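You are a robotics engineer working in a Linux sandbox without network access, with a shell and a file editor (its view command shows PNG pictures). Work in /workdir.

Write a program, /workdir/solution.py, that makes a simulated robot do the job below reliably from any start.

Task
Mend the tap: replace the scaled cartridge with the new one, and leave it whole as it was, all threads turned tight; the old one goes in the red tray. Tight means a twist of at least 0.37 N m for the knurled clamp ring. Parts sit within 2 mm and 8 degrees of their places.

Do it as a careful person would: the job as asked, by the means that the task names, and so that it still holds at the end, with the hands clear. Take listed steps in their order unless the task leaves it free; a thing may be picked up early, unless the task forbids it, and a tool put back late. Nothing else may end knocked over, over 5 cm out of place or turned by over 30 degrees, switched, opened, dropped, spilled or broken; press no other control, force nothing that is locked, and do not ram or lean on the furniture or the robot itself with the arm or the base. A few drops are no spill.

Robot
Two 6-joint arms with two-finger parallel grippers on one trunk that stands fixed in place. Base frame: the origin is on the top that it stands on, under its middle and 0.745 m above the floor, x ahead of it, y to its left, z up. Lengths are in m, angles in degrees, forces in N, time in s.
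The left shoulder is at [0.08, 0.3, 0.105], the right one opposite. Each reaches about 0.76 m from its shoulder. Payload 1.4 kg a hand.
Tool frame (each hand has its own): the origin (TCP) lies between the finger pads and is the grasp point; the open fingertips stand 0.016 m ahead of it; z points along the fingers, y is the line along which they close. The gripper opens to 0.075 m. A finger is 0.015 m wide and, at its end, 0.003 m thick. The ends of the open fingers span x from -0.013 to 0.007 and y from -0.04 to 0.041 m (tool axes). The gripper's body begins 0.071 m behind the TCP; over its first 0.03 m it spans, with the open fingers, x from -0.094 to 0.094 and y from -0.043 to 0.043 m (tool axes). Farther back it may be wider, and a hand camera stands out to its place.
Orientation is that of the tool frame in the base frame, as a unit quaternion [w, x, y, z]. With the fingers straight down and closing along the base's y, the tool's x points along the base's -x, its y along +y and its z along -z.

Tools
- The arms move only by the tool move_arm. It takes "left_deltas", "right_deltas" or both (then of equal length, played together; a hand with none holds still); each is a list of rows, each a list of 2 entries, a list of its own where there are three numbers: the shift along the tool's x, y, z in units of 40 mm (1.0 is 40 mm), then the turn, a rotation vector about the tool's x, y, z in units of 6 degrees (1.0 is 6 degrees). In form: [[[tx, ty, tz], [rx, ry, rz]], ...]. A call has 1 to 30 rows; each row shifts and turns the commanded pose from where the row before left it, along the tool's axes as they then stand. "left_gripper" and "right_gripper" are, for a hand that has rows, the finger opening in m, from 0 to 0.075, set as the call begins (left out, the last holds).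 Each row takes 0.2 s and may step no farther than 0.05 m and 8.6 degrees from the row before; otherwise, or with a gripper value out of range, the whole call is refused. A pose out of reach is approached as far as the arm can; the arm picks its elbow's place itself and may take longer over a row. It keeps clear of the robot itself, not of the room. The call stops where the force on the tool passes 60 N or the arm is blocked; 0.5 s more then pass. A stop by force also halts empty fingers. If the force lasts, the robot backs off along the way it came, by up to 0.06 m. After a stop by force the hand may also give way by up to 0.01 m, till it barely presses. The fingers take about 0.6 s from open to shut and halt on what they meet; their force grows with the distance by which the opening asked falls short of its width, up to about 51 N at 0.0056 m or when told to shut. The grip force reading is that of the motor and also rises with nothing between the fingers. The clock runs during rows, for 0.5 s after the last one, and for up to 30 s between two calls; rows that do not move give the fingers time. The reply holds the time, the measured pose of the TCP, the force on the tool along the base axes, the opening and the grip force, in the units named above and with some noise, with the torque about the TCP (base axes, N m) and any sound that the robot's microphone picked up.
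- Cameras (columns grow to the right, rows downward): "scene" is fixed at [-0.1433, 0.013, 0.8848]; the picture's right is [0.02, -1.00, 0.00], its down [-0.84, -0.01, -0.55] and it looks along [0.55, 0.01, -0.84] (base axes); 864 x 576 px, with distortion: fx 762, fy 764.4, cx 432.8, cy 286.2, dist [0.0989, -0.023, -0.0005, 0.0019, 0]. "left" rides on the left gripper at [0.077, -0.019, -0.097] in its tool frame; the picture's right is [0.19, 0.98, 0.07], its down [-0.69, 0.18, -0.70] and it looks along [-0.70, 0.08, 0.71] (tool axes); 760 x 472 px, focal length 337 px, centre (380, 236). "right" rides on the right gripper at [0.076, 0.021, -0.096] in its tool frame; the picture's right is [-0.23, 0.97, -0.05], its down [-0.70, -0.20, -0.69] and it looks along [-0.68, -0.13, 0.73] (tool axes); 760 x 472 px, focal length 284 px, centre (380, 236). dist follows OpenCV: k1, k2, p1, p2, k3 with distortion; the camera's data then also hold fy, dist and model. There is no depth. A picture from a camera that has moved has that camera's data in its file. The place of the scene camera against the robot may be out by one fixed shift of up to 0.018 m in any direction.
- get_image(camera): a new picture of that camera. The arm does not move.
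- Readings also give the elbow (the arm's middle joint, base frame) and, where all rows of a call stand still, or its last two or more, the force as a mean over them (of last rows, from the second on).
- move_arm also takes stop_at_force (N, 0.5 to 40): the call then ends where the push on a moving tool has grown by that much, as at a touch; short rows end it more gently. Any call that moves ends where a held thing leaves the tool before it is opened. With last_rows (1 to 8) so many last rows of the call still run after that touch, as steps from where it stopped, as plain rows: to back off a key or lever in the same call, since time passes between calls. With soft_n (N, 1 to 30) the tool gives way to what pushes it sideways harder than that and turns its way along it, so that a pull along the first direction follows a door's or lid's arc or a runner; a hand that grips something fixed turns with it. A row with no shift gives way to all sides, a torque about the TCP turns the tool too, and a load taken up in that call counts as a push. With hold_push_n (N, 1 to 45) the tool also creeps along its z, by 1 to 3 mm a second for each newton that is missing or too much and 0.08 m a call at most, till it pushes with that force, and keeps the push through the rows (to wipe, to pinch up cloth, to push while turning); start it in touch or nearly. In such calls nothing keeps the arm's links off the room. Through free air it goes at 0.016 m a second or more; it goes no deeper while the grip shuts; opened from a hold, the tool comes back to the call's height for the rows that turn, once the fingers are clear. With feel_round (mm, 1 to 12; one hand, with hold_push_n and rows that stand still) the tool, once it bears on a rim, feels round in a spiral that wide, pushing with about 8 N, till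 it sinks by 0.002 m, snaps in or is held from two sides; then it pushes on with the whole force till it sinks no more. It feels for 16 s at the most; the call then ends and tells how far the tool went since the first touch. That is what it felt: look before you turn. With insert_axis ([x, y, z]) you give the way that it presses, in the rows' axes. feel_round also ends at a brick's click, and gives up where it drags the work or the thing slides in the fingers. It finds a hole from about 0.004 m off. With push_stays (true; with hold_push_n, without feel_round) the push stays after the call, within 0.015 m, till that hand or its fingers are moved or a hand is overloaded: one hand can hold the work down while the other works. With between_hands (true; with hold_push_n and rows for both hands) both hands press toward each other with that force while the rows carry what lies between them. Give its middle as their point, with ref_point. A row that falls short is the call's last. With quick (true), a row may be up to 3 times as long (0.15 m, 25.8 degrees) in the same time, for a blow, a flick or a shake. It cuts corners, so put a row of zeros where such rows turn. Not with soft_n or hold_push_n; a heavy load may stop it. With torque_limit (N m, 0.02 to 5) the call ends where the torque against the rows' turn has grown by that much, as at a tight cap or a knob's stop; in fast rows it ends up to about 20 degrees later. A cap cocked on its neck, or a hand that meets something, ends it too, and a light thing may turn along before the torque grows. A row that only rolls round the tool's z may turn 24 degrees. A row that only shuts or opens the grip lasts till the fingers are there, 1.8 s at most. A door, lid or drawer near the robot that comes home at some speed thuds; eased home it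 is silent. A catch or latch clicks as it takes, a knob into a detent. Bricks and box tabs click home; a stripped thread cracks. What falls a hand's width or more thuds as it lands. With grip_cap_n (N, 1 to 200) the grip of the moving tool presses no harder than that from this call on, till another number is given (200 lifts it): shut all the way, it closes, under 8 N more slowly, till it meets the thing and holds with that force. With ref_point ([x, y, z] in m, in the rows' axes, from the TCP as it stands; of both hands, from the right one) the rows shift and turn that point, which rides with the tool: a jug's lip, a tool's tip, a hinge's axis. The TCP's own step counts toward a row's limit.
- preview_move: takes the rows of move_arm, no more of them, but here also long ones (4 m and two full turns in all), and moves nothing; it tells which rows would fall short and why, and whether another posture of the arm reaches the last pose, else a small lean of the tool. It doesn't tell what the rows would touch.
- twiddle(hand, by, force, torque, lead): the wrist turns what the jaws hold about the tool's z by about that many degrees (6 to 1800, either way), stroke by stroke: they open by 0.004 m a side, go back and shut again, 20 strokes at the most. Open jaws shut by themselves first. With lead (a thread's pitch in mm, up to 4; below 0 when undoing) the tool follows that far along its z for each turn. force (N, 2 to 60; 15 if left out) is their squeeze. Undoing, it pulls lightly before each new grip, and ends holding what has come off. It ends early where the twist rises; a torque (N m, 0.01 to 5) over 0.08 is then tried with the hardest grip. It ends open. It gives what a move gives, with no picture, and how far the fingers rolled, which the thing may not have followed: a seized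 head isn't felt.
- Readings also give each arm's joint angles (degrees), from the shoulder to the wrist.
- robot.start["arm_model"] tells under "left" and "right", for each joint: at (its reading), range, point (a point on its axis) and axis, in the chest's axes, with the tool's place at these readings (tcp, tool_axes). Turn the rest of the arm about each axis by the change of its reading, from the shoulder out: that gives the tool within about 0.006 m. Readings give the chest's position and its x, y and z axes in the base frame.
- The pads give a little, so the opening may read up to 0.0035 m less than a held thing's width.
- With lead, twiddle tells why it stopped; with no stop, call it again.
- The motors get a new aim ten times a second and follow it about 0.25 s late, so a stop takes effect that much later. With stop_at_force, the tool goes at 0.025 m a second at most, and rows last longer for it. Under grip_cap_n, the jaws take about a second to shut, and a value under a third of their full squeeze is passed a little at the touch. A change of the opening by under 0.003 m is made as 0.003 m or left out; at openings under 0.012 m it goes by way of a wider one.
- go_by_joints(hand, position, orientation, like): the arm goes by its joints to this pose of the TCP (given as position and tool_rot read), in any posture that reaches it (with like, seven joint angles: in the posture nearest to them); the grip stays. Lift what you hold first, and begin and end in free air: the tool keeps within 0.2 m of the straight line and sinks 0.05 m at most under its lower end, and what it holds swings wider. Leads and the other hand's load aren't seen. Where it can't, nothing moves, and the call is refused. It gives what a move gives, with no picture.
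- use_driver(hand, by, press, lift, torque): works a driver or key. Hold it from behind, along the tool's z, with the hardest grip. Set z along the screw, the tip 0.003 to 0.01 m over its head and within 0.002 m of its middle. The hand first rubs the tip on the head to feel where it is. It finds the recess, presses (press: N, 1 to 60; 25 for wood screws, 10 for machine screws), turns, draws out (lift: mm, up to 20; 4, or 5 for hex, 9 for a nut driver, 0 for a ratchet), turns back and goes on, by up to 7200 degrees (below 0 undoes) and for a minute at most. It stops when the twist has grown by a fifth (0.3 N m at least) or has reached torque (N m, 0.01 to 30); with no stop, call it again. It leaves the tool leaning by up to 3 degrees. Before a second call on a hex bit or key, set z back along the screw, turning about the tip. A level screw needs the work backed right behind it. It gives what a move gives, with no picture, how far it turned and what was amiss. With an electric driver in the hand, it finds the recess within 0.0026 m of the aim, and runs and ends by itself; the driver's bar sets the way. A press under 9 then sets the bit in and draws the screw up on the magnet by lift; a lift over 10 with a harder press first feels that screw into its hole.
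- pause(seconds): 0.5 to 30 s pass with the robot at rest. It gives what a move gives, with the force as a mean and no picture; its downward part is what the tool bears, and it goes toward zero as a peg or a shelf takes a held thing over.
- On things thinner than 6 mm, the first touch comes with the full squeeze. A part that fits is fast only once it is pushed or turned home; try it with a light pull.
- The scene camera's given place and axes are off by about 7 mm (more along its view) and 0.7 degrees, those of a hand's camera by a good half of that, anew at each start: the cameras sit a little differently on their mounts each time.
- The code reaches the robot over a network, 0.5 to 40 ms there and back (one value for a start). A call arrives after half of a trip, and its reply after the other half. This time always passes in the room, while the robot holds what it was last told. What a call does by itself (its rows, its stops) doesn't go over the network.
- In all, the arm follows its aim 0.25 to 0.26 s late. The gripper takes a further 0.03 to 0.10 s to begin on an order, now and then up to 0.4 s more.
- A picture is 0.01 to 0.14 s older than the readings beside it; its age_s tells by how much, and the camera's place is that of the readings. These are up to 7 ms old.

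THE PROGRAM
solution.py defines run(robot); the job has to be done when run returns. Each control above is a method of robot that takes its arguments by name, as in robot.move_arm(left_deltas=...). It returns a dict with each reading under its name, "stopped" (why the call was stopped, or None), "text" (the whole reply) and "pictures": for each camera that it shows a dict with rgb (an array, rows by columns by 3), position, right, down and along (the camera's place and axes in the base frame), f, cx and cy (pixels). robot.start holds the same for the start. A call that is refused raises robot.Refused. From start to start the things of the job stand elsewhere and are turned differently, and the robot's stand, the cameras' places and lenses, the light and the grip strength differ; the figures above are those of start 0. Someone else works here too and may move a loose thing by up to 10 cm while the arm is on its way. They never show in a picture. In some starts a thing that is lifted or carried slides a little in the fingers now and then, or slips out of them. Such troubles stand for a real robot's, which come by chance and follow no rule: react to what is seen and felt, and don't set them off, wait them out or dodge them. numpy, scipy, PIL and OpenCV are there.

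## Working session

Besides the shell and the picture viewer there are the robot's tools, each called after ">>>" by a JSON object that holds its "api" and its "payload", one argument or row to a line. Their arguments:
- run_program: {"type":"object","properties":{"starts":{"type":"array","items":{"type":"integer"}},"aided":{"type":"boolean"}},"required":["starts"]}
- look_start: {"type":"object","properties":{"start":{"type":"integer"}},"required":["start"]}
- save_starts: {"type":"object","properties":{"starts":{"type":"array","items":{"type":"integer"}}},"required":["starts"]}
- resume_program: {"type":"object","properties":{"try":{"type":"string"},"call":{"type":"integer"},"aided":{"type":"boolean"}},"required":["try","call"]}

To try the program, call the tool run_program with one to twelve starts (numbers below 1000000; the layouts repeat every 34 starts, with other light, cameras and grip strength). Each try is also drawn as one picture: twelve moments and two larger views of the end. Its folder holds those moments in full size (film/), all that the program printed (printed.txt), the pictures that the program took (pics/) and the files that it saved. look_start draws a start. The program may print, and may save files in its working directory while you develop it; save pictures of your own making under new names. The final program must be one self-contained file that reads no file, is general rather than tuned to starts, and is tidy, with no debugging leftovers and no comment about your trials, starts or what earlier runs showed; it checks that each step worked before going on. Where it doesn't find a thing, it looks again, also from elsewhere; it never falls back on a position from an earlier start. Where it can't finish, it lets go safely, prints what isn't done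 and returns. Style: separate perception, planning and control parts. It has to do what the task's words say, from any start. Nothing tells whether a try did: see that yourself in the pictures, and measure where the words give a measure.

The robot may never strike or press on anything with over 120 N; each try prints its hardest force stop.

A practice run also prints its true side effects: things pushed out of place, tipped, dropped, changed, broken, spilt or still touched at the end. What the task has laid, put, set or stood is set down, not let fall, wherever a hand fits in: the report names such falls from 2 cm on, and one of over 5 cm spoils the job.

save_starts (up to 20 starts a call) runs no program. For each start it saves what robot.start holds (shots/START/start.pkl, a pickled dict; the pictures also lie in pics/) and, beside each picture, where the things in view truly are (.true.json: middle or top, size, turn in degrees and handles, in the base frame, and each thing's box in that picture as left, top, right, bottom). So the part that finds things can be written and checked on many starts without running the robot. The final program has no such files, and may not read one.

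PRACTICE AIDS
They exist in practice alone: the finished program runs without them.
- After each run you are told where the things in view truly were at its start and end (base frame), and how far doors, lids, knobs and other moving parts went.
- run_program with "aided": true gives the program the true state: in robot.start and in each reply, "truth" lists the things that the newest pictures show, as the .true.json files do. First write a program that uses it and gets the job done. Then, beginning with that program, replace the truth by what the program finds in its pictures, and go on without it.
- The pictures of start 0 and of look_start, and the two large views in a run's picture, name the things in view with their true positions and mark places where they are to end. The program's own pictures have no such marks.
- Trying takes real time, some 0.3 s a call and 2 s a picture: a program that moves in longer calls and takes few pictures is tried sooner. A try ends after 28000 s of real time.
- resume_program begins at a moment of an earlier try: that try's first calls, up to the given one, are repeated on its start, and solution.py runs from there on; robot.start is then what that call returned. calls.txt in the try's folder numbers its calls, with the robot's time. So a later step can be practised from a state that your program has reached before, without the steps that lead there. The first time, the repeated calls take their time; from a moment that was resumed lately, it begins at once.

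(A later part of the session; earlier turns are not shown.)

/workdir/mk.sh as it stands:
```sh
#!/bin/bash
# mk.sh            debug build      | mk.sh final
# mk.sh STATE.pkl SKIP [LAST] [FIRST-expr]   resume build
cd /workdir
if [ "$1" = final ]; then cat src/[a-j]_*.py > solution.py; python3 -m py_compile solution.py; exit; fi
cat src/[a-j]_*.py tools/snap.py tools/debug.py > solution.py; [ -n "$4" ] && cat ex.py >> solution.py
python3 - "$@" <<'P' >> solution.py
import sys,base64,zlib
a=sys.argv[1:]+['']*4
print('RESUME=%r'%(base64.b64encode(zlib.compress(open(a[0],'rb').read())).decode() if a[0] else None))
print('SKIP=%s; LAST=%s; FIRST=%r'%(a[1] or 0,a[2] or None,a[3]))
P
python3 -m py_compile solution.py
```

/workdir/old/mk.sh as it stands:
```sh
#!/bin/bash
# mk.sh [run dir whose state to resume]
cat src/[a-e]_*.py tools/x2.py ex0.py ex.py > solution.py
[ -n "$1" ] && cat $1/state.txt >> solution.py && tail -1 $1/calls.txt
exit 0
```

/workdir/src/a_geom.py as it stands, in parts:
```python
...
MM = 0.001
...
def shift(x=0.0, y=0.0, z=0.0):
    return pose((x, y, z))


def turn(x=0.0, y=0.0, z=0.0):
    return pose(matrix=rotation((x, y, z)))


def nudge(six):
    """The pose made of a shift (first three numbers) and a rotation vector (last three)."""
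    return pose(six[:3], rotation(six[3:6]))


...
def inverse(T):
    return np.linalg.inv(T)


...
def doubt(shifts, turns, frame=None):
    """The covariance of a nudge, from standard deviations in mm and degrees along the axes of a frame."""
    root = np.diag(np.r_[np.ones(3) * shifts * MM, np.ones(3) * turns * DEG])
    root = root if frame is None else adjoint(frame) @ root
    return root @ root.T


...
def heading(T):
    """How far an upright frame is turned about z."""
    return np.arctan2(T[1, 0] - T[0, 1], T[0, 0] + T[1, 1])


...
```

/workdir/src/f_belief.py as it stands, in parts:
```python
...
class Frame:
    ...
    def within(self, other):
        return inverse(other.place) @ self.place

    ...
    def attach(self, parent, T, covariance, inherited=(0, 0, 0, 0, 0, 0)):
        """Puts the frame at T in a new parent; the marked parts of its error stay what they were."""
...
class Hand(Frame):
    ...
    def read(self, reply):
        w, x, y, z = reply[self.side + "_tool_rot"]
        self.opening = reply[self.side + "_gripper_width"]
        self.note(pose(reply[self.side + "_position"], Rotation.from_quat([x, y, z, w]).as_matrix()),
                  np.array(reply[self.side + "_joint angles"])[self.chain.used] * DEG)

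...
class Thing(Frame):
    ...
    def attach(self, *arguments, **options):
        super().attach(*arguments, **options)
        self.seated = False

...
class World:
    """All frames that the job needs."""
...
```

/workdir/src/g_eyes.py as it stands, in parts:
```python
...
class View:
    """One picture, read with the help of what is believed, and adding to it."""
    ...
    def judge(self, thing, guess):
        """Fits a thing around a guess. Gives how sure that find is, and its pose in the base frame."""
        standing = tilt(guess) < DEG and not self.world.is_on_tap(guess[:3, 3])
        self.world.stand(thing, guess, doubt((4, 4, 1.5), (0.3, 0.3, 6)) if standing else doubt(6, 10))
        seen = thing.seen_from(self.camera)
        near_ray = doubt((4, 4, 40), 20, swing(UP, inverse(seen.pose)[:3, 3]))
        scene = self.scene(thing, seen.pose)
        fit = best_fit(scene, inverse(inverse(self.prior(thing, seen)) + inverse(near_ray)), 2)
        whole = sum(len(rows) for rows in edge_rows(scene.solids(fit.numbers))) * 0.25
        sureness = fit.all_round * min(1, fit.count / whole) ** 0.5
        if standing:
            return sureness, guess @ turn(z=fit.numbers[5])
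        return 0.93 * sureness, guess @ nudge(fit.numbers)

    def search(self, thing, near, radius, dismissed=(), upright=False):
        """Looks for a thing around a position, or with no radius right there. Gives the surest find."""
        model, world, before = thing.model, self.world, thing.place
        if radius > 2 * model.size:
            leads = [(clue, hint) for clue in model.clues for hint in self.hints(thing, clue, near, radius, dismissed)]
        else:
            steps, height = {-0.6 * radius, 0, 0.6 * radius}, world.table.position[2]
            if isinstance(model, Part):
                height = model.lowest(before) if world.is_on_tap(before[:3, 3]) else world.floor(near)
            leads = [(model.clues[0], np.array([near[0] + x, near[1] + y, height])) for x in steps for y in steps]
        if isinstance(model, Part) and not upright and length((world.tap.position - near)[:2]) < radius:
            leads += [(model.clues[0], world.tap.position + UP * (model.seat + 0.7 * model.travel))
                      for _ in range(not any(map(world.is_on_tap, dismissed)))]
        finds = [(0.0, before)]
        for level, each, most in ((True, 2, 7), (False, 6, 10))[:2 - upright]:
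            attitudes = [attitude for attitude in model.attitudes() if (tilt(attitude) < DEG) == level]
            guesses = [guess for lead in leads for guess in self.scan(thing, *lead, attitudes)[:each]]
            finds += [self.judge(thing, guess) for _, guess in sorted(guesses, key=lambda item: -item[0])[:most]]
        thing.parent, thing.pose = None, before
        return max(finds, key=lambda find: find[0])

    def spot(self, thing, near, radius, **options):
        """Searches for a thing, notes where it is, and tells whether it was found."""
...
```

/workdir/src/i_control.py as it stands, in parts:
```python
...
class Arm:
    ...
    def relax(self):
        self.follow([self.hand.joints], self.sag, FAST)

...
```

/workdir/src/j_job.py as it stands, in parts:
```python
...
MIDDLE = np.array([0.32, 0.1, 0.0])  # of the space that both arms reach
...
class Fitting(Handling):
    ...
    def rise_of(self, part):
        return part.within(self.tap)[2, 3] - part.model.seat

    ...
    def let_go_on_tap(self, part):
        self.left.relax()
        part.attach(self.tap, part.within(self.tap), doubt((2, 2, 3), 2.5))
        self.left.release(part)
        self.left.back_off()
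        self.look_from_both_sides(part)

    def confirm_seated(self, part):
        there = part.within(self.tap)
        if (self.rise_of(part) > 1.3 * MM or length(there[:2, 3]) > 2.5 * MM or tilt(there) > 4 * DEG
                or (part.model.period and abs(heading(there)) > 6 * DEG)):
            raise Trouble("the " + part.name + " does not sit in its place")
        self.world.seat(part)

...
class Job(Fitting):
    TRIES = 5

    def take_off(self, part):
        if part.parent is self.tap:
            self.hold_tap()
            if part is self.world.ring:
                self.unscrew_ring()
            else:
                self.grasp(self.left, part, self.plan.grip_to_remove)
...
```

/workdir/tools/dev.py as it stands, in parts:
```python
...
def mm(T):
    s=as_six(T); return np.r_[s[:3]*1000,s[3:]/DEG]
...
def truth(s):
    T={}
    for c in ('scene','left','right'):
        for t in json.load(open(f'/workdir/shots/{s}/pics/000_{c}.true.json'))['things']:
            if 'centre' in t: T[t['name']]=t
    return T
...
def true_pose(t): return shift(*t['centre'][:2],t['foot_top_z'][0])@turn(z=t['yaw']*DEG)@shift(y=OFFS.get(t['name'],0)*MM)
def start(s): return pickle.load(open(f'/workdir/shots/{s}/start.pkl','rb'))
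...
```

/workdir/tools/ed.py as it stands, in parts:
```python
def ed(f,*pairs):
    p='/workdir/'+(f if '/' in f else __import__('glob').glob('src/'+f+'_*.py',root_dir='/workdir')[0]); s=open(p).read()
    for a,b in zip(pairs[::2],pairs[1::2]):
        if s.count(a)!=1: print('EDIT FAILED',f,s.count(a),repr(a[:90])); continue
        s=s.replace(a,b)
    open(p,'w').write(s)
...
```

```bash
cd /workdir && cat src/a_*.py src/d_*.py; cat tools/t_plan.py; cat tools/t_find.py
```

```text
"""Mends a basin mixer: takes it apart, swaps the cartridge and puts it together again.

The left hand does the work. The right hand holds the tap down and watches from the side. Everything is
found by fitting models to the edges in the pictures, and one Kalman filter keeps what is known about the
things, the cameras and the errors of the arms.
"""
import contextlib
import copy
import itertools

import cv2
import numpy as np
from scipy import ndimage
from scipy.spatial import ConvexHull
from scipy.spatial.transform import Rotation

MM = 0.001
DEG = np.pi / 180
UP = np.array([0.0, 0.0, 1.0])


class Trouble(Exception):
    """A step did not work."""


# ======================================================================================
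# Geometry: a pose is a 4 x 4 matrix, in metres and radians
# ======================================================================================

def rotation(vector):
    return cv2.Rodrigues(np.asarray(vector, float))[0]


def rotation_vector(T):
    return Rotation.from_matrix(T[..., :3, :3]).as_rotvec()


def pose(position=(0, 0, 0), matrix=None):
    result = np.eye(4)
    result[:3, 3] = position
    if matrix is not None:
        result[:3, :3] = matrix
    return result


def shift(x=0.0, y=0.0, z=0.0):
    return pose((x, y, z))


def turn(x=0.0, y=0.0, z=0.0):
    return pose(matrix=rotation((x, y, z)))


def nudge(six):
    """The pose made of a shift (first three numbers) and a rotation vector (last three)."""
    return pose(six[:3], rotation(six[3:6]))


def as_six(T):
    return np.concatenate([T[..., :3, 3], rotation_vector(T)], -1)


def inverse(T):
    return np.linalg.inv(T)


def apply(T, points):
    return np.asarray(points, float) @ T[:3, :3].T + T[:3, 3]


def length(v):
    return np.linalg.norm(v, axis=-1)


def unit(v):
    return v / (np.linalg.norm(v, axis=-1, keepdims=True) + 1e-12)


def skew(v):
    return np.array([[0, -v[2], v[1]], [v[2], 0, -v[0]], [-v[1], v[0], 0]])


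def adjoint(T):
    """Turns a small nudge in the frame T into the same nudge in the frame in which T is given."""
    R = T[:3, :3]
    return np.block([[R, skew(T[:3, 3]) @ R], [np.zeros((3, 3)), R]])


def doubt(shifts, turns, frame=None):
    """The covariance of a nudge, from standard deviations in mm and degrees along the axes of a frame."""
    root = np.diag(np.r_[np.ones(3) * shifts * MM, np.ones(3) * turns * DEG])
    root = root if frame is None else adjoint(frame) @ root
    return root @ root.T


def wrap(angle, period=2 * np.pi):
    return (angle + period / 2) % period - period / 2


def heading(T):
    """How far an upright frame is turned about z."""
    return np.arctan2(T[1, 0] - T[0, 1], T[0, 0] + T[1, 1])


def bearing(v):
    return np.arctan2(v[..., 1], v[..., 0])


def tilt(T):
    return np.arccos(np.clip(T[2, 2], -1, 1))


def swing(start, end):
    """The smallest turn that takes one direction into another."""
    axis = np.cross(start, end)
    return turn(*unit(axis) * np.arctan2(length(axis), np.dot(start, end)))


def blend(A, B, share):
    """The pose that share of the way from A to B."""
    step = rotation_vector(inverse(A) @ B)
    return pose(A[:3, 3] + share * (B[:3, 3] - A[:3, 3]), A[:3, :3] @ rotation(share * step))


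def leaning(direction, lean):
    """The tool's orientation with the fingers leaning from straight down toward a direction."""
    return turn(z=direction) @ turn(y=np.pi - lean)


# ======================================================================================
# Models of the hand and of the things (mm); a thing's origin is the middle of its underside
# ======================================================================================

FINGER = [(-40, -53.0, 7.1, 2.45, 18.7), (-13.1, -28.7, 7.1, 0.85, 7.5),
          (0.5, -16.6, 7.1, 0.05, 5.05), (13.95, -3.8, 6.95, -0.05, 2.8)]
FINGER_ROOT = [(-75, -60, 14, 2, 36), (-40, -54, 8, 2, 20)]
FINGERTIP = shift(1.6 * MM, 0, 14 * MM)
OPEN = 75 * MM
MAST = Lathe([(0, 0), (55, 0), (55, 900), (0, 900)])
FOOTPLATE = box((-52, 52), (-116, 116), (0, 36))  # under each arm, with the room that the robot keeps from it


def hand_solids(opening, weight=0.0):
    """The fingers and the gripper's body in the tool frame."""
    half = opening / MM / 2
    counts = [14] * 4 + [10] * 4 + [8] * 4 + [0] * 4 + [3] * 4
    margin = 0.0 if weight else 0.7
    solids = [box((-45, 30), (-70, 70), (-110, -66), weight=0)]
    for side in (-1, 1):
        def sections(table):
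            return [(z + margin, x0 - margin, x1 + margin, *sorted((side * (half + y0), side * (half + y1 + margin))))
                    for z, x0, x1, y0, y1 in table]
        solids += [Loft(sections(FINGER), colour="dark", weight=weight, counts=counts),
                   Loft(sections(FINGER_ROOT), weight=0)]
    return solids


class Model:
    """What a thing looks like.

    A clue is a patch that gives it away: a colour (None for many edges), a radius and a middle. The thing looks
    the same after a turn by period (degrees; 0 if it is round). bulk is what it fills, and roughness tells how
    far off its solids may be.
    """

    def __init__(self, name, solids, clues, period, bulk=None, roughness=1.0):
        self.name, self.solids, self.bulk = name, solids, bulk or solids
        self.clues = [(colour, radius * MM, np.array(middle) * MM) for colour, radius, middle in clues]
        _, self.size, self.middle = self.clues[0]
        self.period, self.roughness = period * DEG, roughness
        self.hull = np.vstack([apply(solid.frame, solid.hull()) for solid in solids])

    def attitudes(self):
        """The orientations in which it is searched for."""
        return [turn(z=angle) for angle in np.arange(0, self.period, 7.5 * DEG)]

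    def lowest(self, place):
        return apply(place, self.hull)[:, 2].min()


class Tray(Model):
    FLOOR = 4 * MM

    def __init__(self, name, colour, x, y, height):
        outside = Loft([(0, 3 - x, x - 3, 3 - y, y - 3), (height, -x, x, -y, y)], colour=colour, spacing=3.5)
        walls = [box(*spans, (0, height)) for side in (-1, 1)
                 for spans in ((sorted((side * x, side * (x - 5))), (-y, y)),
                               ((-x, x), sorted((side * y, side * (y - 5)))))]
        super().__init__(name, [outside], [(colour, (x + y) / 2, (0, 0, height / 2))], 90 if x == y else 180,
                         walls, roughness=7.0)
        self.half = np.array([x, y]) * MM


class Part(Model):
    """A part of the tap.

    In the tap it sits at the height seat. It comes free when it has risen by travel, and is above everything
    when it has risen by lift. It is gripped with the fingertips at the height tips, where it is so wide, and with
    the hand turned by one of directions (degrees). push gives a firm and the hardest force to seat it with
    while it is held. A part that snaps into place has a crown: the height and the width at which to press on it.

    After a fall it may lie in one of lies (degrees about x and y), and is then taken by one of its makeshift
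    grips. Tilted by up to righting (degrees), it comes upright by itself.
    """

    def __init__(self, *looks, seat, travel, lift, tips, width, push, lies, makeshift, righting, crown=None,
                 directions=range(0, 360, 10), square=False, roll_axis=None):
        super().__init__(*looks)
        self.seat, self.travel, self.lift, self.tips, self.width = np.array([seat, travel, lift, tips, width]) * MM
        self.push, self.crown, self.directions, self.square = push, crown, np.array(directions) * DEG, square
        self.lies, self.makeshift, self.righting, self.roll_axis = lies, makeshift, righting * DEG, roll_axis

    def attitudes(self):
        result = []
        for pitch, roll in [(0, 0), *self.lies]:
            lie = turn(x=pitch * DEG) @ turn(y=roll * DEG)
            count = 30 if self.period else 1 + round(17 * np.sin(tilt(lie)))
            result += [turn(z=2 * np.pi * k / count) @ lie for k in range(count)]
        return result

    def squared(self, direction):
        """The direction of a grip once the fingers have turned the part to lie flat against them."""
        return direction - self.square * wrap(direction, np.pi / 2)

    def grip(self, direction, lean):
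        """The tool's pose in the part's frame."""
        return turn(z=direction) @ shift(0.5 * MM, 0, self.tips) @ leaning(0, lean) @ inverse(FINGERTIP)


def grips_at(frame, width, directions=range(0, 360, 12), leans=range(-180, 180, 6)):
    """Tool poses with the fingertips at the origin of a frame, and how wide the thing is there."""
    leaned = np.array([leaning(0, lean * DEG) @ inverse(FINGERTIP) for lean in leans])
    return np.vstack([frame @ turn(z=direction * DEG) @ leaned for direction in directions]), width * MM


def cartridge(name, colour):
    solids = [Lathe([(0, 0), (17.6, 0), (17.6, 36.1), (12, 36.1), (12, 47.3), (0, 47.9)], colour=colour),
              box((-4.55, 4.55), (-4.55, 4.55), (47.9, 67.6), spacing=1.0),
              box((-3.3, 3.3), (-21.1, -17.2), (22.5, 34), colour=colour, spacing=1.0)]
    return Part(name, solids, [(colour, 20, (0, 0, 25))], 360,
                seat=86, travel=34.1, lift=34.1, tips=55.5, width=8.3, push=(20, 40), square=True,
                directions=[flat + askew for flat in range(0, 360, 90) for askew in (0, -15, 15)],
                lies=[(25, 0), (68, 0), (90, 0), (112, 0)], makeshift=[grips_at(shift(z=22 * MM), 36)], righting=22)


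PLATE_TOP = 20.4 * MM
THREAD_LENGTH, THREAD_LEAD = 4.5 * MM, 1.5 * MM / (2 * np.pi)
HANDLE = shift(0, -52 * MM, 24.9 * MM) @ turn(x=-8.8 * DEG)
ANY_TILT = [(angle, 0) for angle in range(30, 181, 30)]

TAP = Model("tap", [box((-65, 65), (-55, 55), (-0.5, 20.4), colour="blue", spacing=2.5),
                    Lathe([(0, 20.4), (30.8, 20.4), (30.8, 22), (28.1, 25), (28.1, 104), (0, 104)]),
                    Lathe([(18.35, 104), (21.1, 104), (21.1, 120.1), (18.35, 120.1)]).smooth_at(0),
                    rod((0, -20, 57.6), (0, -106, 79.1), 10.2),
                    rod((0, -106, 79.1), (0, -118.5, 77.6), 10.2),
                    rod((0, -106, 79), (0, -106.1, 56), 9, weight=0)], [("blue", 60, (0, 0, 15))], 360)
GREY_TRAY = Tray("grey tray", "blue", 100, 120, 12)
RED_TRAY = Tray("red tray", "red", 65, 65, 28)
LEAFLET = Model("leaflet", [Panel(x, z, shift(y=-74 * MM) @ turn(x=-30 * DEG)) for x, z in (
    ((-210, 210), (0, 297)), ((-201, 0), (7, 136)), ((0, 201), (136, 265)), ((-101, 101), (7, 265)))],
                [(None, 120, (0, 0, 128))], 360, roughness=3.0)
OLD_CARTRIDGE = cartridge("old cartridge", None)
NEW_CARTRIDGE = cartridge("new cartridge", "blue")
RING = Part("clamp ring",
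            [Lathe([(21.3, 0), (24.9, 0), (24.9, 16.4), (12.6, 16.4), (12.6, 11.2), (21.3, 11.2)]).smooth_at(5)],
            [("brass", 25, (0, 0, 10)), (None, 25, (0, 0, 10))], 0,
            seat=110, travel=12.3, lift=44, tips=6.5, width=49, push=(4, 4),
            lies=ANY_TILT, makeshift=[grips_at(shift(z=8 * MM), 49)], righting=42)
DOME = Part("dome",
            [Lathe([(26, 0), (28.05, 0), (28.05, 23.3), (25.2, 28.3), (19, 31.5), (13.2, 33), (13.2, 31), (26, 24)])
             .smooth_at(7)],
            [(None, 28, (0, 0, 18))], 0,
            seat=104, travel=23.4, lift=50, tips=8.5, width=55.4, push=(20, 20), crown=(31.5, 34),
            lies=ANY_TILT, makeshift=[grips_at(shift(z=13 * MM), 55.4)], righting=42)
LEVER = Part("lever",
             [Lathe([(0, 0), (19.07, 0), (19.07, 23.4), (0, 23.4)]),
              Loft([(17, -8.9, 8.9, 17, 21.9), (85.8, -8.9, 8.9, 27.7, 32.5)], turn(x=90 * DEG)),
              Lathe([(0, 23.4), (8.8, 23.4), (8.8, 32.7), (5.3, 34.7), (0, 34.7)], colour="red")],
             [(None, 30, (0, -20, 18)), ("red", 9, (0, 0, 30))], 360,
             seat=140.5, travel=13.4, lift=13.4, tips=8.5, width=37, push=(20, 20), crown=(23.4, 25),
             directions=(70, 80, 90, 100, 110),
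             lies=[(20, 0), (-20, 0), (0, 35), (0, -35), (7, 90), (7, -90), (8, 138), (8, -138), (2, 180)],
             makeshift=[grips_at(HANDLE @ turn(y=side * 90 * DEG), width, (90, 270), range(-6, 46, 6))
                        for side, width in enumerate((17.8, 4.9, 17.8, 4.9))], righting=40, roll_axis=(0, 1, 0))
exec(open('/workdir/tools/dev.py').read())
def put(h,T,w=None):
    h.joints=h.readings_for(T)[0][0]; h.correct(np.zeros(12))
    if w is not None: h.opening=w
def desc(h,T):
    return '%d/%d'%(wrap(bearing(-T[:3,0])-bearing(T[:3,3]-h.chain.foot))/DEG,round(np.arcsin(-T[2,0])/DEG))
for s in eval(sys.argv[1]):
    W=World(start(s)); T=truth(s); P=Planner(W); o=[]; t0=time.time(); L,R=W.hands
    if 'new cartridge' not in T: continue
    W.table.pose=shift(z=T['spare basin mixer']['foot_top_z'][0])
    for th,n in ((W.tap,'spare basin mixer'),(W.grey_tray,'grey spares tray'),(W.red_tray,'red tray'),(W.new,'new cartridge'),(W.leaflet,'mixer leaflet')): W.stand(th,true_pose(T[n]),doubt(1,1))
    worst=[]
    def go(h,X,w=None):
        way=P.route(h,X,w); c=P.clearance(h,way,w,travelling=True); worst.append(int(c.min()*1000)); put(h,X,w)
    try:
        go(L,P.rest(L)); go(R,P.rest(R))
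        for h in (L,R): go(h,P.viewpoint(h,W.tap.position+UP*0.07,0.32,(12,24,36),P.on_tap()))
        H=P.hold(R); go(R,raised(H,0.02)@shift(z=-0.07),0); put(R,H,0); HJ=R.joints; o.append('hold %d/%d/%d'%(wrap(bearing(H[:3,2])-bearing(W.tap.position-R.chain.foot))/DEG,180-tilt(H)/DEG,R.joints[5]/DEG))
        for p in (W.lever,W.dome,W.ring,W.old):
            if p is W.ring:
                lean,a,b=P.stroke(); ah=bearing(-apply(inverse(W.tap.place),L.chain.foot)); o.append('stroke %d:%d..%d'%(round(lean/DEG),round((a-ah)/DEG),round((b-ah)/DEG))); g=RING.grip((a+b)/2,lean)
            else: g=P.grip_to_remove(L,p)
            G=p.place@g; go(L,lookout(G),OPEN); put(L,raised(G,p.model.lift+0.015),p.model.width); p.attach(L,inverse(g),doubt(1,1)); o.append(p.name[:3]+' '+desc(L,G))
            if L.chain.margin(L.joints)<DEG: o.append('LIFT!')
            if p is W.old:
                put(R,raised(H,0.015)@shift(z=-0.05)); go(R,P.rest(R),OPEN); X=P.tray_spot(L,p,HJ)
                if X is None: raise Trouble('tray')
                o.append('off%d'%(length(X[:2,3]-W.red_tray.position[:2])*1000))
            else: X=P.parking(L,p,L)
            go(L,raised(X@g,0.045)); W.stand(p,X,doubt(1,1)); put(L,lookout(X@g)); o.append(('>T' if W.inside(W.grey_tray,X[:3,3])<0 else '>r')+'%d %s'%(length((X[:3,3]-L.chain.foot)[:2])*100,desc(L,X@g)))
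        go(L,P.viewpoint(L,W.new.position+UP*0.035,0.19,ignore=[W.new]),OPEN)
        for p in (W.new,W.ring,W.dome,W.lever):
            g=P.grip_to_fit(L,p); G=p.place@g; go(L,lookout(G),OPEN); put(L,raised(G,0.025),p.model.width); p.attach(L,inverse(g),doubt(1,1)); a=P.fitting_turn(p)
            if p is W.new:
                o.append('new r%d '%(length((G[:3,3]-L.chain.foot)[:2])*100)+desc(L,G))
                if a is None:
                    X=P.parking(L,p,L); W.stand(p,X,doubt(1,1)); g=P.grip_to_fit(L,p); p.attach(L,inverse(g),doubt(1,1)); a=P.fitting_turn(p); o.append('REGRIP')
                H=P.hold(R); go(R,raised(H,0.02)@shift(z=-0.07),0); put(R,H,0); o.append('H2 %d/%d/%d clr %d'%(wrap(bearing(H[:3,2])-bearing(W.tap.position-R.chain.foot))/DEG,180-tilt(H)/DEG,R.joints[5]/DEG,1000*(W.old.model.solids[1].distance(apply(inverse(W.old.place),R.balls()[0]))-R.balls()[1]).min()))
            X=W.tap.place@shift(z=p.model.seat+p.model.lift+0.014)@turn(z=a)@g; go(L,X); o.append('>'+desc(L,X)); W.seat(p)
    except Trouble as e: o.append('TROUBLE '+str(e))
    print(s,*o,'minclr',min(worst),np.argmin(worst),'%.0fs'%(time.time()-t0),flush=True)
exec(open('/workdir/tools/dev.py').read())
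_s=View.search
def se(self,*a,**k):
    global LASTS; r=_s(self,*a,**k); LASTS=r; return r
View.search=se
for s in eval(sys.argv[1]):
    st=start(s); W=World(st); T=truth(s); out=[]; t0=time.time()
    v=View(W,'scene',st['pictures']['scene'])
    for th in (W.tap,W.grey_tray,W.red_tray,W.leaflet,W.new):
        n=TRUE_NAMES[th.name]
        if th is W.leaflet: r=v.spot(th,(W.tap.position+W.grey_tray.position)/2+[0.23,0,0],0.22)
        elif th is W.new: r=v.spot(th,W.grey_tray.position,0.2,upright=True)
        else: r=v.spot(th,MIDDLE,1.0)
        sure,P=LASTS
        if n not in T: out.append('%.2f ???'%sure); continue
        E=inverse(true_pose(T[n]))@(th.place if r else P); d=length(E[:2,3])*1000; a=wrap(heading(E),th.model.period)/DEG
        ok=d<45 and (abs(a)<8 or th is W.new)
        out.append('%.2f%s%s'%(sure,' ' if ok else '!%s'%(mm(E).round()[[0,1,5]] if r else ''),' ' if r else '-'))
    print('%2d'%s,'|'.join(out),'%.0fs'%(time.time()-t0),flush=True)
```

```bash
cd /workdir && export OMP_NUM_THREADS=1 OPENBLAS_NUM_THREADS=1 && cat tools/ed.py && cat tools/debug.py && cat > /tmp/e1.py <<'E'
exec(open('tools/ed.py').read())
ed('j','''        self.left.relax()
        part.attach(self.tap, part.within(self.tap), doubt((2, 2, 3), 2.5))
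''','''        """Opens the fingers round a part that the tap guides, and looks how it sits."""
        self.left.relax()
        there = shift(z=part.model.seat + max(self.rise_of(part), 0)) @ turn(z=heading(part.within(self.tap)))
        part.attach(self.tap, there, doubt((0.7, 0.7, 3), (1, 1, 2.5)))
''','''self.rise_of(part) > 1.3 * MM''','''self.rise_of(part) > 2.2 * MM''','TRIES = 5','TRIES = 8')
E
python3 /tmp/e1.py
sed -i 's/g=P.grip_to_remove(L,p)/g=P.grip_to_remove(L,p)[0]/; s/g=P.grip_to_fit(L,p)/g=P.grip_to_fit(L,p)[0]/g' tools/t_plan.py
(python3 tools/t_plan.py "[0,1,2]" & python3 tools/t_plan.py "[16,17,18]"; wait)
```

```text
def ed(f,*pairs):
    p='/workdir/'+(f if '/' in f else __import__('glob').glob('src/'+f+'_*.py',root_dir='/workdir')[0]); s=open(p).read()
    for a,b in zip(pairs[::2],pairs[1::2]):
        if s.count(a)!=1: print('EDIT FAILED',f,s.count(a),repr(a[:90])); continue
        s=s.replace(a,b)
    open(p,'w').write(s)
def method(f,name,new):
    """replace (or delete) a def by name"""
    import re,glob
    p=glob.glob('/workdir/src/'+f+'_*.py')[0]; s=open(p).read()
    m=list(re.finditer(r'^( *)def '+name+r'\(',s,re.M))
    if len(m)!=1: print('METHOD FAILED',name,len(m)); return
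    m=m[0]; n=len(m.group(1)); e=re.search(r'\n\n+(?= {0,%d}\S)'%n,s[m.start():])
    end=m.start()+e.start()+1 if e else len(s)
    new=new.strip('\n')
    open(p,'w').write(s[:m.start()]+new+'\n'+s[end:] if new else s[:m.start()].rstrip('\n')+'\n'+s[end:])
import pickle, time, traceback, base64, zlib, functools
class D:
    calls=0; clock=0; depth=0; out=None; truth=None; job=None; looks=None; cpu=0; fits=[]
def say(*a):
    D.out.write('%4d %5.0f '%(D.calls,D.clock)+'  '*D.depth+' '.join(str(x) for x in a)+'\n'); D.out.flush()
class Proxy:
    def __init__(s,robot,start): s.r=robot; s.Refused=robot.Refused; s.start=start
    def __getattr__(s,name):
        def call(**k):
            D.calls+=1
            try: r=getattr(s.r,name)(**k)
            except s.r.Refused as e:
                say('!! REFUSED',name,str(e)[:200]); raise
            D.clock=r.get('clock',D.clock)
            if r.get('truth'): D.truth=r['truth']
            if name=='get_image':
                c=k['camera']; p=dict(r['pictures'][c]); p['png']=cv2.imencode('.png',np.asarray(p.pop('rgb'),np.uint8))[1]
                pickle.dump(dict(call=D.calls,cam=c,pic=p,state=snapshot(D.job.world),truth=r.get('truth')),D.looks); D.looks.flush()
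            else:
                side=k.get('hand') or ('left' if 'left_deltas' in k else 'right')
                odd=[l for l in r['text'].split('\n') if l.strip() and not l.startswith(('clock','left','right','chest'))]
                say('.',name[:4],side[0],len(k.get(side+'_deltas',[])),{a:b for a,b in k.items() if a not in ('hand','position','orientation','like') and 'deltas' not in a} or '',
                    f1(np.array(r[side+'_position'])*1000),'w%.1f'%(r[side+'_gripper_width']*1000),'g%.0f'%r[side+'_finger_force'],'F',f1(r[side+'_wrist_force'],0),'Tz%.2f'%r[side+'_wrist_torque'][2],
                    ('!! '+str(r['stopped'])) if r['stopped'] else '',('## '+' | '.join(odd)[:250]) if odd else '')
            return r
        return call
def nm(a):
    return getattr(a,'name',None) or getattr(a,'side',None) or getattr(a,'__name__',None) or ('%.4g'%a if isinstance(a,(int,float)) else a if isinstance(a,str) else '_')
def dump():
    j=D.job
    pickle.dump(dict(world=snapshot(j.world),start=D.start,arms=[{k:v for k,v in vars(a).items() if isinstance(v,(np.ndarray,float,int,bool))} for a in j.arms],
       job={k:v for k,v in vars(j).items() if isinstance(v,(str,float,int,bool,type(None),np.ndarray,set))},calls=D.calls),open('state_%d.pkl'%D.calls,'wb'))
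def traced(cls,name):
    f=getattr(cls,name)
    @functools.wraps(f)
    def g(self,*a,**k):
        if name in ('attempt','screw_on_ring','line_up','start_on','twist_ring','fetch','recover'): dump()
        say('>'+name,*[nm(x) for x in a]); D.depth+=1
        try: return f(self,*a,**k)
        except Trouble as e:
            if not getattr(e,'said',0): say('!! TROUBLE',type(e).__name__,e); e.said=1
            raise
        finally: D.depth-=1
    setattr(cls,name,g)
for c_ in Job.__mro__[:-1]:
    for n_,f_ in list(vars(c_).items()):
        if callable(f_) and not n_.startswith('_') and n_ not in ('view','look','rise_of','over_seat','ring_grip','ring_arc','steps','travel','look_from_both_sides','hand_direction','press_tap','outlooks','close_ups'): traced(c_,n_)
_best_fit=best_fit
def best_fit(*a,**k):
    f=_best_fit(*a,**k); D.fits=D.fits[-3:]+[f]; return f
_follow=View.follow
def follow(self,thing,*a,**k):
    w=self.world; D.fits=[]; cam=[n for n,c in w.cameras.items() if c is self.camera][0]; before=thing.within(self.camera)
    r=_follow(self,thing,*a,**k); extra=''
    if thing.parent in w.hands: extra+=' held'+six(thing.pose@turn(z=bearing(-inverse(thing.pose)[:3,0]))@turn(y=np.pi))
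    if thing is not w.tap and w.known(w.tap) and length(thing.within(w.tap)[:2,3])<0.02:
        extra+=' ontap'+six(shift(z=-thing.model.seat)@thing.within(w.tap)@turn(z=0 if thing.model.period else -heading(thing.within(w.tap))))
        A,B=true_place(D.truth,'tap'),true_place(D.truth,thing.name)
        if A is not None and B is not None: extra+=' TRUE'+six(shift(z=-thing.model.seat)@inverse(A)@B,0)
    else:
        B=true_place(D.truth,thing.name)
        if B is not None and thing.parent not in w.hands: extra+=' err'+f1(np.r_[(thing.position-B[:3,3])*1000,wrap(heading(thing.place)-heading(B),thing.model.period or 1e-9)/DEG],0)
    say('see',cam[0],thing.name,r,'/'.join('%.2f'%f.support for f in D.fits),'n%d'%(D.fits[0].count if D.fits else 0),'d'+six(inverse(before)@thing.within(self.camera)),extra); return r
View.follow=follow
_search=View.search
def search(self,thing,*a,**k):
    r=_search(self,thing,*a,**k); say('search',[n for n,c in self.world.cameras.items() if c is self.camera][0],thing.name,'%.2f'%r[0],six(r[1],0) if r[1] is not None else ''); return r
View.search=search
_key=View.key_scores
def key_scores(self,part,h):
    s=_key(self,part,h); b=h[np.argmax(s)]; B=true_place(D.truth,part.name)
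    say('key %.0f'%(b/DEG),'%.1f'%s.max(),'next %.1f'%s[np.abs(wrap(h-b))>25*DEG].max(),'true %.0f'%(heading(B)/DEG%360) if B is not None else ''); return s
View.key_scores=key_scores
_bear=Arm.bear
def bear(self,way,*a,**k):
    try: return _bear(self,way,*a,**k)
    finally:
        w=self.world; h=w.held_by(self.hand)
        say('  bear',f1(k['force'],0) if 'force' in k else '','miss',six(pose(matrix=self.hand.place[:3,:3])@inverse(self.chain.forward(way[-1]))@self.chain.forward(self.hand.joints)@pose(matrix=self.hand.place[:3,:3].T)),
            ('ontap'+six(shift(z=-h.model.seat)@h.within(w.tap)@turn(z=0 if h.model.period else -heading(h.within(w.tap))))) if h and length(h.within(w.tap)[:2,3])<0.02 else '')
Arm.bear=bear
_send=Arm.send
def send(self,aims,*a,**k):
    rec=dict(side=self.side,aim0=self.aim.copy(),q0=self.hand.joints.copy(),aims=np.array(aims),by=[f.name for f in traceback.extract_stack()[-9:-1] if f.name!='g'],held=nm(self.world.held_by(self.hand) or ''),sag=self.sag.copy())
    try: return _send(self,aims,*a,**k)
    finally: pickle.dump(dict(rec,q=self.hand.joints.copy(),call=D.calls,F=self.reply[self.side+'_wrist_force'],T=self.reply[self.side+'_wrist_torque']),D.moves); D.moves.flush()
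Arm.send=send
_init=Job.__init__
def init(self,robot):
    _init(self,robot); D.job=self
    if RESUME:
        restore(self.world,RESUME['world']); vars(self).update(RESUME['job'])
        for a,d in zip(self.arms,RESUME['arms']): vars(a).update(d); a.take(robot.r.start)
Job.__init__=init
_steps=Job.steps
def steps(self):
    s=_steps(self)
    return (eval(FIRST,globals(),dict(j=self,w=self.world)) if FIRST else [])+s[SKIP:LAST]
Job.steps=steps
_run=run
def run(robot):
    global RESUME
    RESUME=pickle.loads(zlib.decompress(base64.b64decode(RESUME))) if isinstance(RESUME,str) else RESUME
    D.out=open('say.txt','w'); D.looks=open('looks.pkl','wb'); D.moves=open('moves.pkl','wb'); D.calls=RESUME['calls'] if RESUME else 0; D.truth=robot.start.get('truth')
    start=RESUME['start'] if RESUME else robot.start
    D.start=dict(start,pictures={c:dict(p,rgb=np.zeros((4,4,3),np.uint8)) for c,p in start['pictures'].items()})
    pickle.dump(start,D.looks); t0=time.process_time()
    try: _run(Proxy(robot,start))
    except Exception: say('!! CRASH',traceback.format_exc()); print(traceback.format_exc()[-500:])
    dump(); say('END cpu %.0f'%(time.process_time()-t0))
16 hold 20/46/61 lev 20/22 >r28 20/22 dom 0/22 >r20 47/22 stroke 16:-85..85 cla 0/16 >r28 -44/16 old 40/22 off31 >T45 11/22 new r12 81/14 H2 20/46/61 clr 40 >-49/14 >0/22 >-19/22 >20/22 minclr 14 17 3s
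0 hold 20/52/62 lev -3/22 >r35 -12/22 dom -3/22 >r39 7/22 stroke 16:-80..80 cla 0/16 >T22 -7/16 old 6/22 off0 >T36 -14/22 new r29 76/22 H2 20/52/62 clr 57 >6/22 >16/22 >-3/22 >6/22 minclr 13 17 4s
17 hold 30/46/55 lev 24/22 >r31 22/22 dom 4/22 >r30 -19/22 stroke 16:-85..80 cla -2/16 >T24 -5/16 old 44/22 off15 >T40 -6/22 new r21 -72/22 H2 30/46/55 clr 45 >44/22 >4/22 >4/22 >24/22 minclr 7 0 4s
1 hold 20/46/59 lev 16/22 >r27 5/22 dom -4/22 >r27 -38/22 stroke 16:-85..85 cla 0/16 >r18 60/16 old 36/22 off24 >T47 -5/22 new r11 85/14 REGRIP H2 20/46/59 clr 31 >-54/30 >6/14 >-4/22 >16/22 minclr 6 15 4s
18 hold 40/46/40 lev 31/22 >r32 43/22 dom 1/22 >T28 7/22 stroke 16:-80..80 cla 0/16 >r24 7/16 old -39/22 off24 >T48 -7/22 new r20 -43/22 H2 40/46/40 clr 47 >-39/22 >1/22 >1/22 >31/22 minclr 13 17 4s
2 hold 29/46/52 lev -4/22 >r29 -24/22 dom -4/22 >T26 10/22 stroke 16:-85..85 cla 0/16 >r25 -43/16 old 6/22 off0 >T47 7/22 new r15 24/22 H2 29/46/52 clr 71 >6/22 >-4/22 >-4/22 >6/22 minclr 13 17 4s
```

```bash
cd /workdir && export OMP_NUM_THREADS=1 OPENBLAS_NUM_THREADS=1 && grep -n "def all_round" -A16 src/c_fit.py && grep -n "class Fit" -A45 src/c_fit.py | grep -n "support\|merit\|all_round" ; cat > /tmp/t1.py <<'E'
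exec(open('/workdir/tools/dev.py').read())
_j=View.judge
def judge(self,thing,guess):
    r=_j(self,thing,guess)
    if thing.name=='leaflet':
        E=inverse(TP)@r[1]; print('   %.2f sup %.2f n %d merit %.0f'%(r[0],F[-1].support,F[-1].count,F[-1].merit),mm(E).round()[[0,1,5]])
    return r
View.judge=judge
F=[]
_b=best_fit
def best_fit(*a,**k):
    f=_b(*a,**k); F.append(f); return f
for s in eval(sys.argv[1]):
    st=start(s); W=World(st); T=truth(s); TP=true_pose(T['mixer leaflet']); print(s)
    v=View(W,'scene',st['pictures']['scene'])
    for th in (W.tap,W.grey_tray,W.red_tray): v.spot(th,MIDDLE,1.0)
    v.spot(W.leaflet,(W.tap.position+W.grey_tray.position)/2+[0.23,0,0],0.22)
E
(python3 /tmp/t1.py "[1,8]" > /tmp/o1 & python3 /tmp/t1.py "[12,14]" > /tmp/o2; wait); cat /tmp/o1 /tmp/o2
```

```text
176:    def all_round(self, scores, chosen=slice(None)):
177-        """A mean of the points' scores that is high only if every side of every solid has its share."""
178-        sides = self.owner[chosen] * 8 + np.round(bearing(self.normal[chosen]) / (np.pi / 4)) % 8
179-        members = sides[:, None] == np.unique(sides)
180-        means = np.maximum(scores @ members / members.sum(0), 0)
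181-        return np.exp(np.average(np.log(means + 0.08), -1, np.sqrt(members.sum(0)))) - 0.08
182-
183-
184-class Scene:
185-    """A picture, a function that poses solids in its camera's frame by some numbers, and what may hide them."""
186-
187-    def __init__(self, picture, solids, screens=()):
188-        self.picture, self.solids, self.screens = picture, solids, screens
189-
190-    def outline(self, numbers):
191-        return Outline(self.picture, self.solids(numbers), self.screens)
192-
7:200-        self.covariance, self.count, self.total, self.support, self.all_round = prior, 0, 0.0, 0.0, 0.0
12:205-    def merit(self):
19:212-            self.support = self.all_round = self.total = 0.0
37:230-        self.support, self.all_round = self.total / outline.weight.sum(), outline.all_round(matches)
1
   0.00 sup 0.00 n 0 merit 0 [213.   7. -56.]
   0.20 sup 0.25 n 228 merit 54 [227.  47.  14.]
   0.42 sup 0.46 n 409 merit 163 [88. 25. -2.]
   0.16 sup 0.19 n 216 merit 39 [219.  62.  18.]
   0.41 sup 0.46 n 449 merit 184 [-13.  22.  -1.]
   0.27 sup 0.42 n 206 merit 80 [221.   7. -45.]
   0.20 sup 0.23 n 486 merit 106 [ 53. -85. -35.]
8
   0.42 sup 0.61 n 330 merit 198 [ 5. -0.  0.]
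   0.30 sup 0.50 n 263 merit 126 [113. -17.  -0.]
   0.41 sup 0.58 n 334 merit 187 [  4. -16.  -2.]
   0.31 sup 0.49 n 272 merit 130 [107.  -1.   1.]
   0.54 sup 0.62 n 278 merit 161 [-96.   1.   2.]
   0.54 sup 0.61 n 277 merit 146 [-103.    9.    2.]
   0.13 sup 0.15 n 326 merit 47 [103. 131.  42.]
12
   0.47 sup 0.55 n 393 merit 205 [12. 14.  1.]
   0.37 sup 0.50 n 343 merit 139 [-62.  44.  -0.]
   0.37 sup 0.50 n 344 merit 164 [-76.  27.  -0.]
   0.36 sup 0.52 n 340 merit 163 [115.   9.   3.]
   0.53 sup 0.59 n 338 merit 177 [-83.  21.   0.]
   0.38 sup 0.50 n 273 merit 133 [-183.   25.    1.]
   0.52 sup 0.58 n 393 merit 202 [21.  7.  1.]
14
   0.37 sup 0.42 n 247 merit 96 [212.  44.  -2.]
   0.31 sup 0.40 n 243 merit 82 [206.  60.   2.]
   0.36 sup 0.45 n 348 merit 141 [-0. 47. -2.]
   0.31 sup 0.40 n 243 merit 81 [206.  62.   1.]
   0.31 sup 0.40 n 243 merit 80 [198.  63.   1.]
   0.28 sup 0.39 n 359 merit 135 [-5. 55. -1.]
   0.36 sup 0.45 n 347 merit 134 [-8. 48. -2.]
```

```bash
cd /workdir && export OMP_NUM_THREADS=1 OPENBLAS_NUM_THREADS=1 && cat > /tmp/e1.py <<'E'
exec(open('tools/ed.py').read())
ed('g','''"""Fits a thing around a guess. Gives how sure that find is, and its pose in the base frame."""''',
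'''"""Fits a thing around a guess. Gives how sure that find is, its pose, and how many edges it explains."""''',
'''            return sureness, guess @ turn(z=fit.numbers[5])
        return 0.93 * sureness, guess @ nudge(fit.numbers)''','''            return sureness, guess @ turn(z=fit.numbers[5]), fit.merit
        return 0.93 * sureness, guess @ nudge(fit.numbers), fit.merit''',
'finds = [(0.0, before)]','finds = [(0.0, before, 0.0)]',
'''        return max(finds, key=lambda find: find[0])''','''        enough = np.inf if isinstance(model, Part) else self.SURE
        return max(finds, key=lambda find: (min(find[0], enough), find[2]))[:2]''')
E
python3 /tmp/e1.py; (python3 tools/t_find.py "[1,8,3,20]" > /tmp/o1 & python3 tools/t_find.py "[12,14,25,30]" > /tmp/o2; wait); cat /tmp/o1 /tmp/o2; ./mk.sh; cp -r src bak/src_ctx8a
```

```text
 1 0.50  |0.82  |0.67  |0.40  |0.50   15s
 8 0.41  |0.67  |0.17!-|0.42  |0.69   14s
 3 0.52  |0.93  |0.46  |0.47  |0.63   15s
20 0.51  |0.31![ 30. 311. -87.] |0.81  |0.53  |0.14!- 15s
12 0.39  |0.55  |0.68  |0.48  |0.69   15s
14 0.37  |0.58  |0.14 -|0.36  |0.44   14s
25 0.52  |0.32![ 95. 259. -87.] |0.70  |0.57  |0.10!- 17s
30 0.46  |0.73  |0.60  |0.42  |0.56   15s
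```

```bash
cd /workdir && export OMP_NUM_THREADS=1 OPENBLAS_NUM_THREADS=1 && cat > /tmp/e1.py <<'E'
exec(open('tools/ed.py').read())
ed('g','''        enough = np.inf if isinstance(model, Part) else self.SURE
''','''        enough = np.inf if isinstance(model, Part) else max(self.SURE, 0.72 * max(find[0] for find in finds))
''')
E
python3 /tmp/e1.py; (python3 tools/t_find.py "range(0,34,2)" > /tmp/o1 & python3 tools/t_find.py "range(1,34,2)" > /tmp/o2; wait); cat /tmp/o1 /tmp/o2 | grep '!\[' ; ./mk.sh
```

```text
(no output)
```

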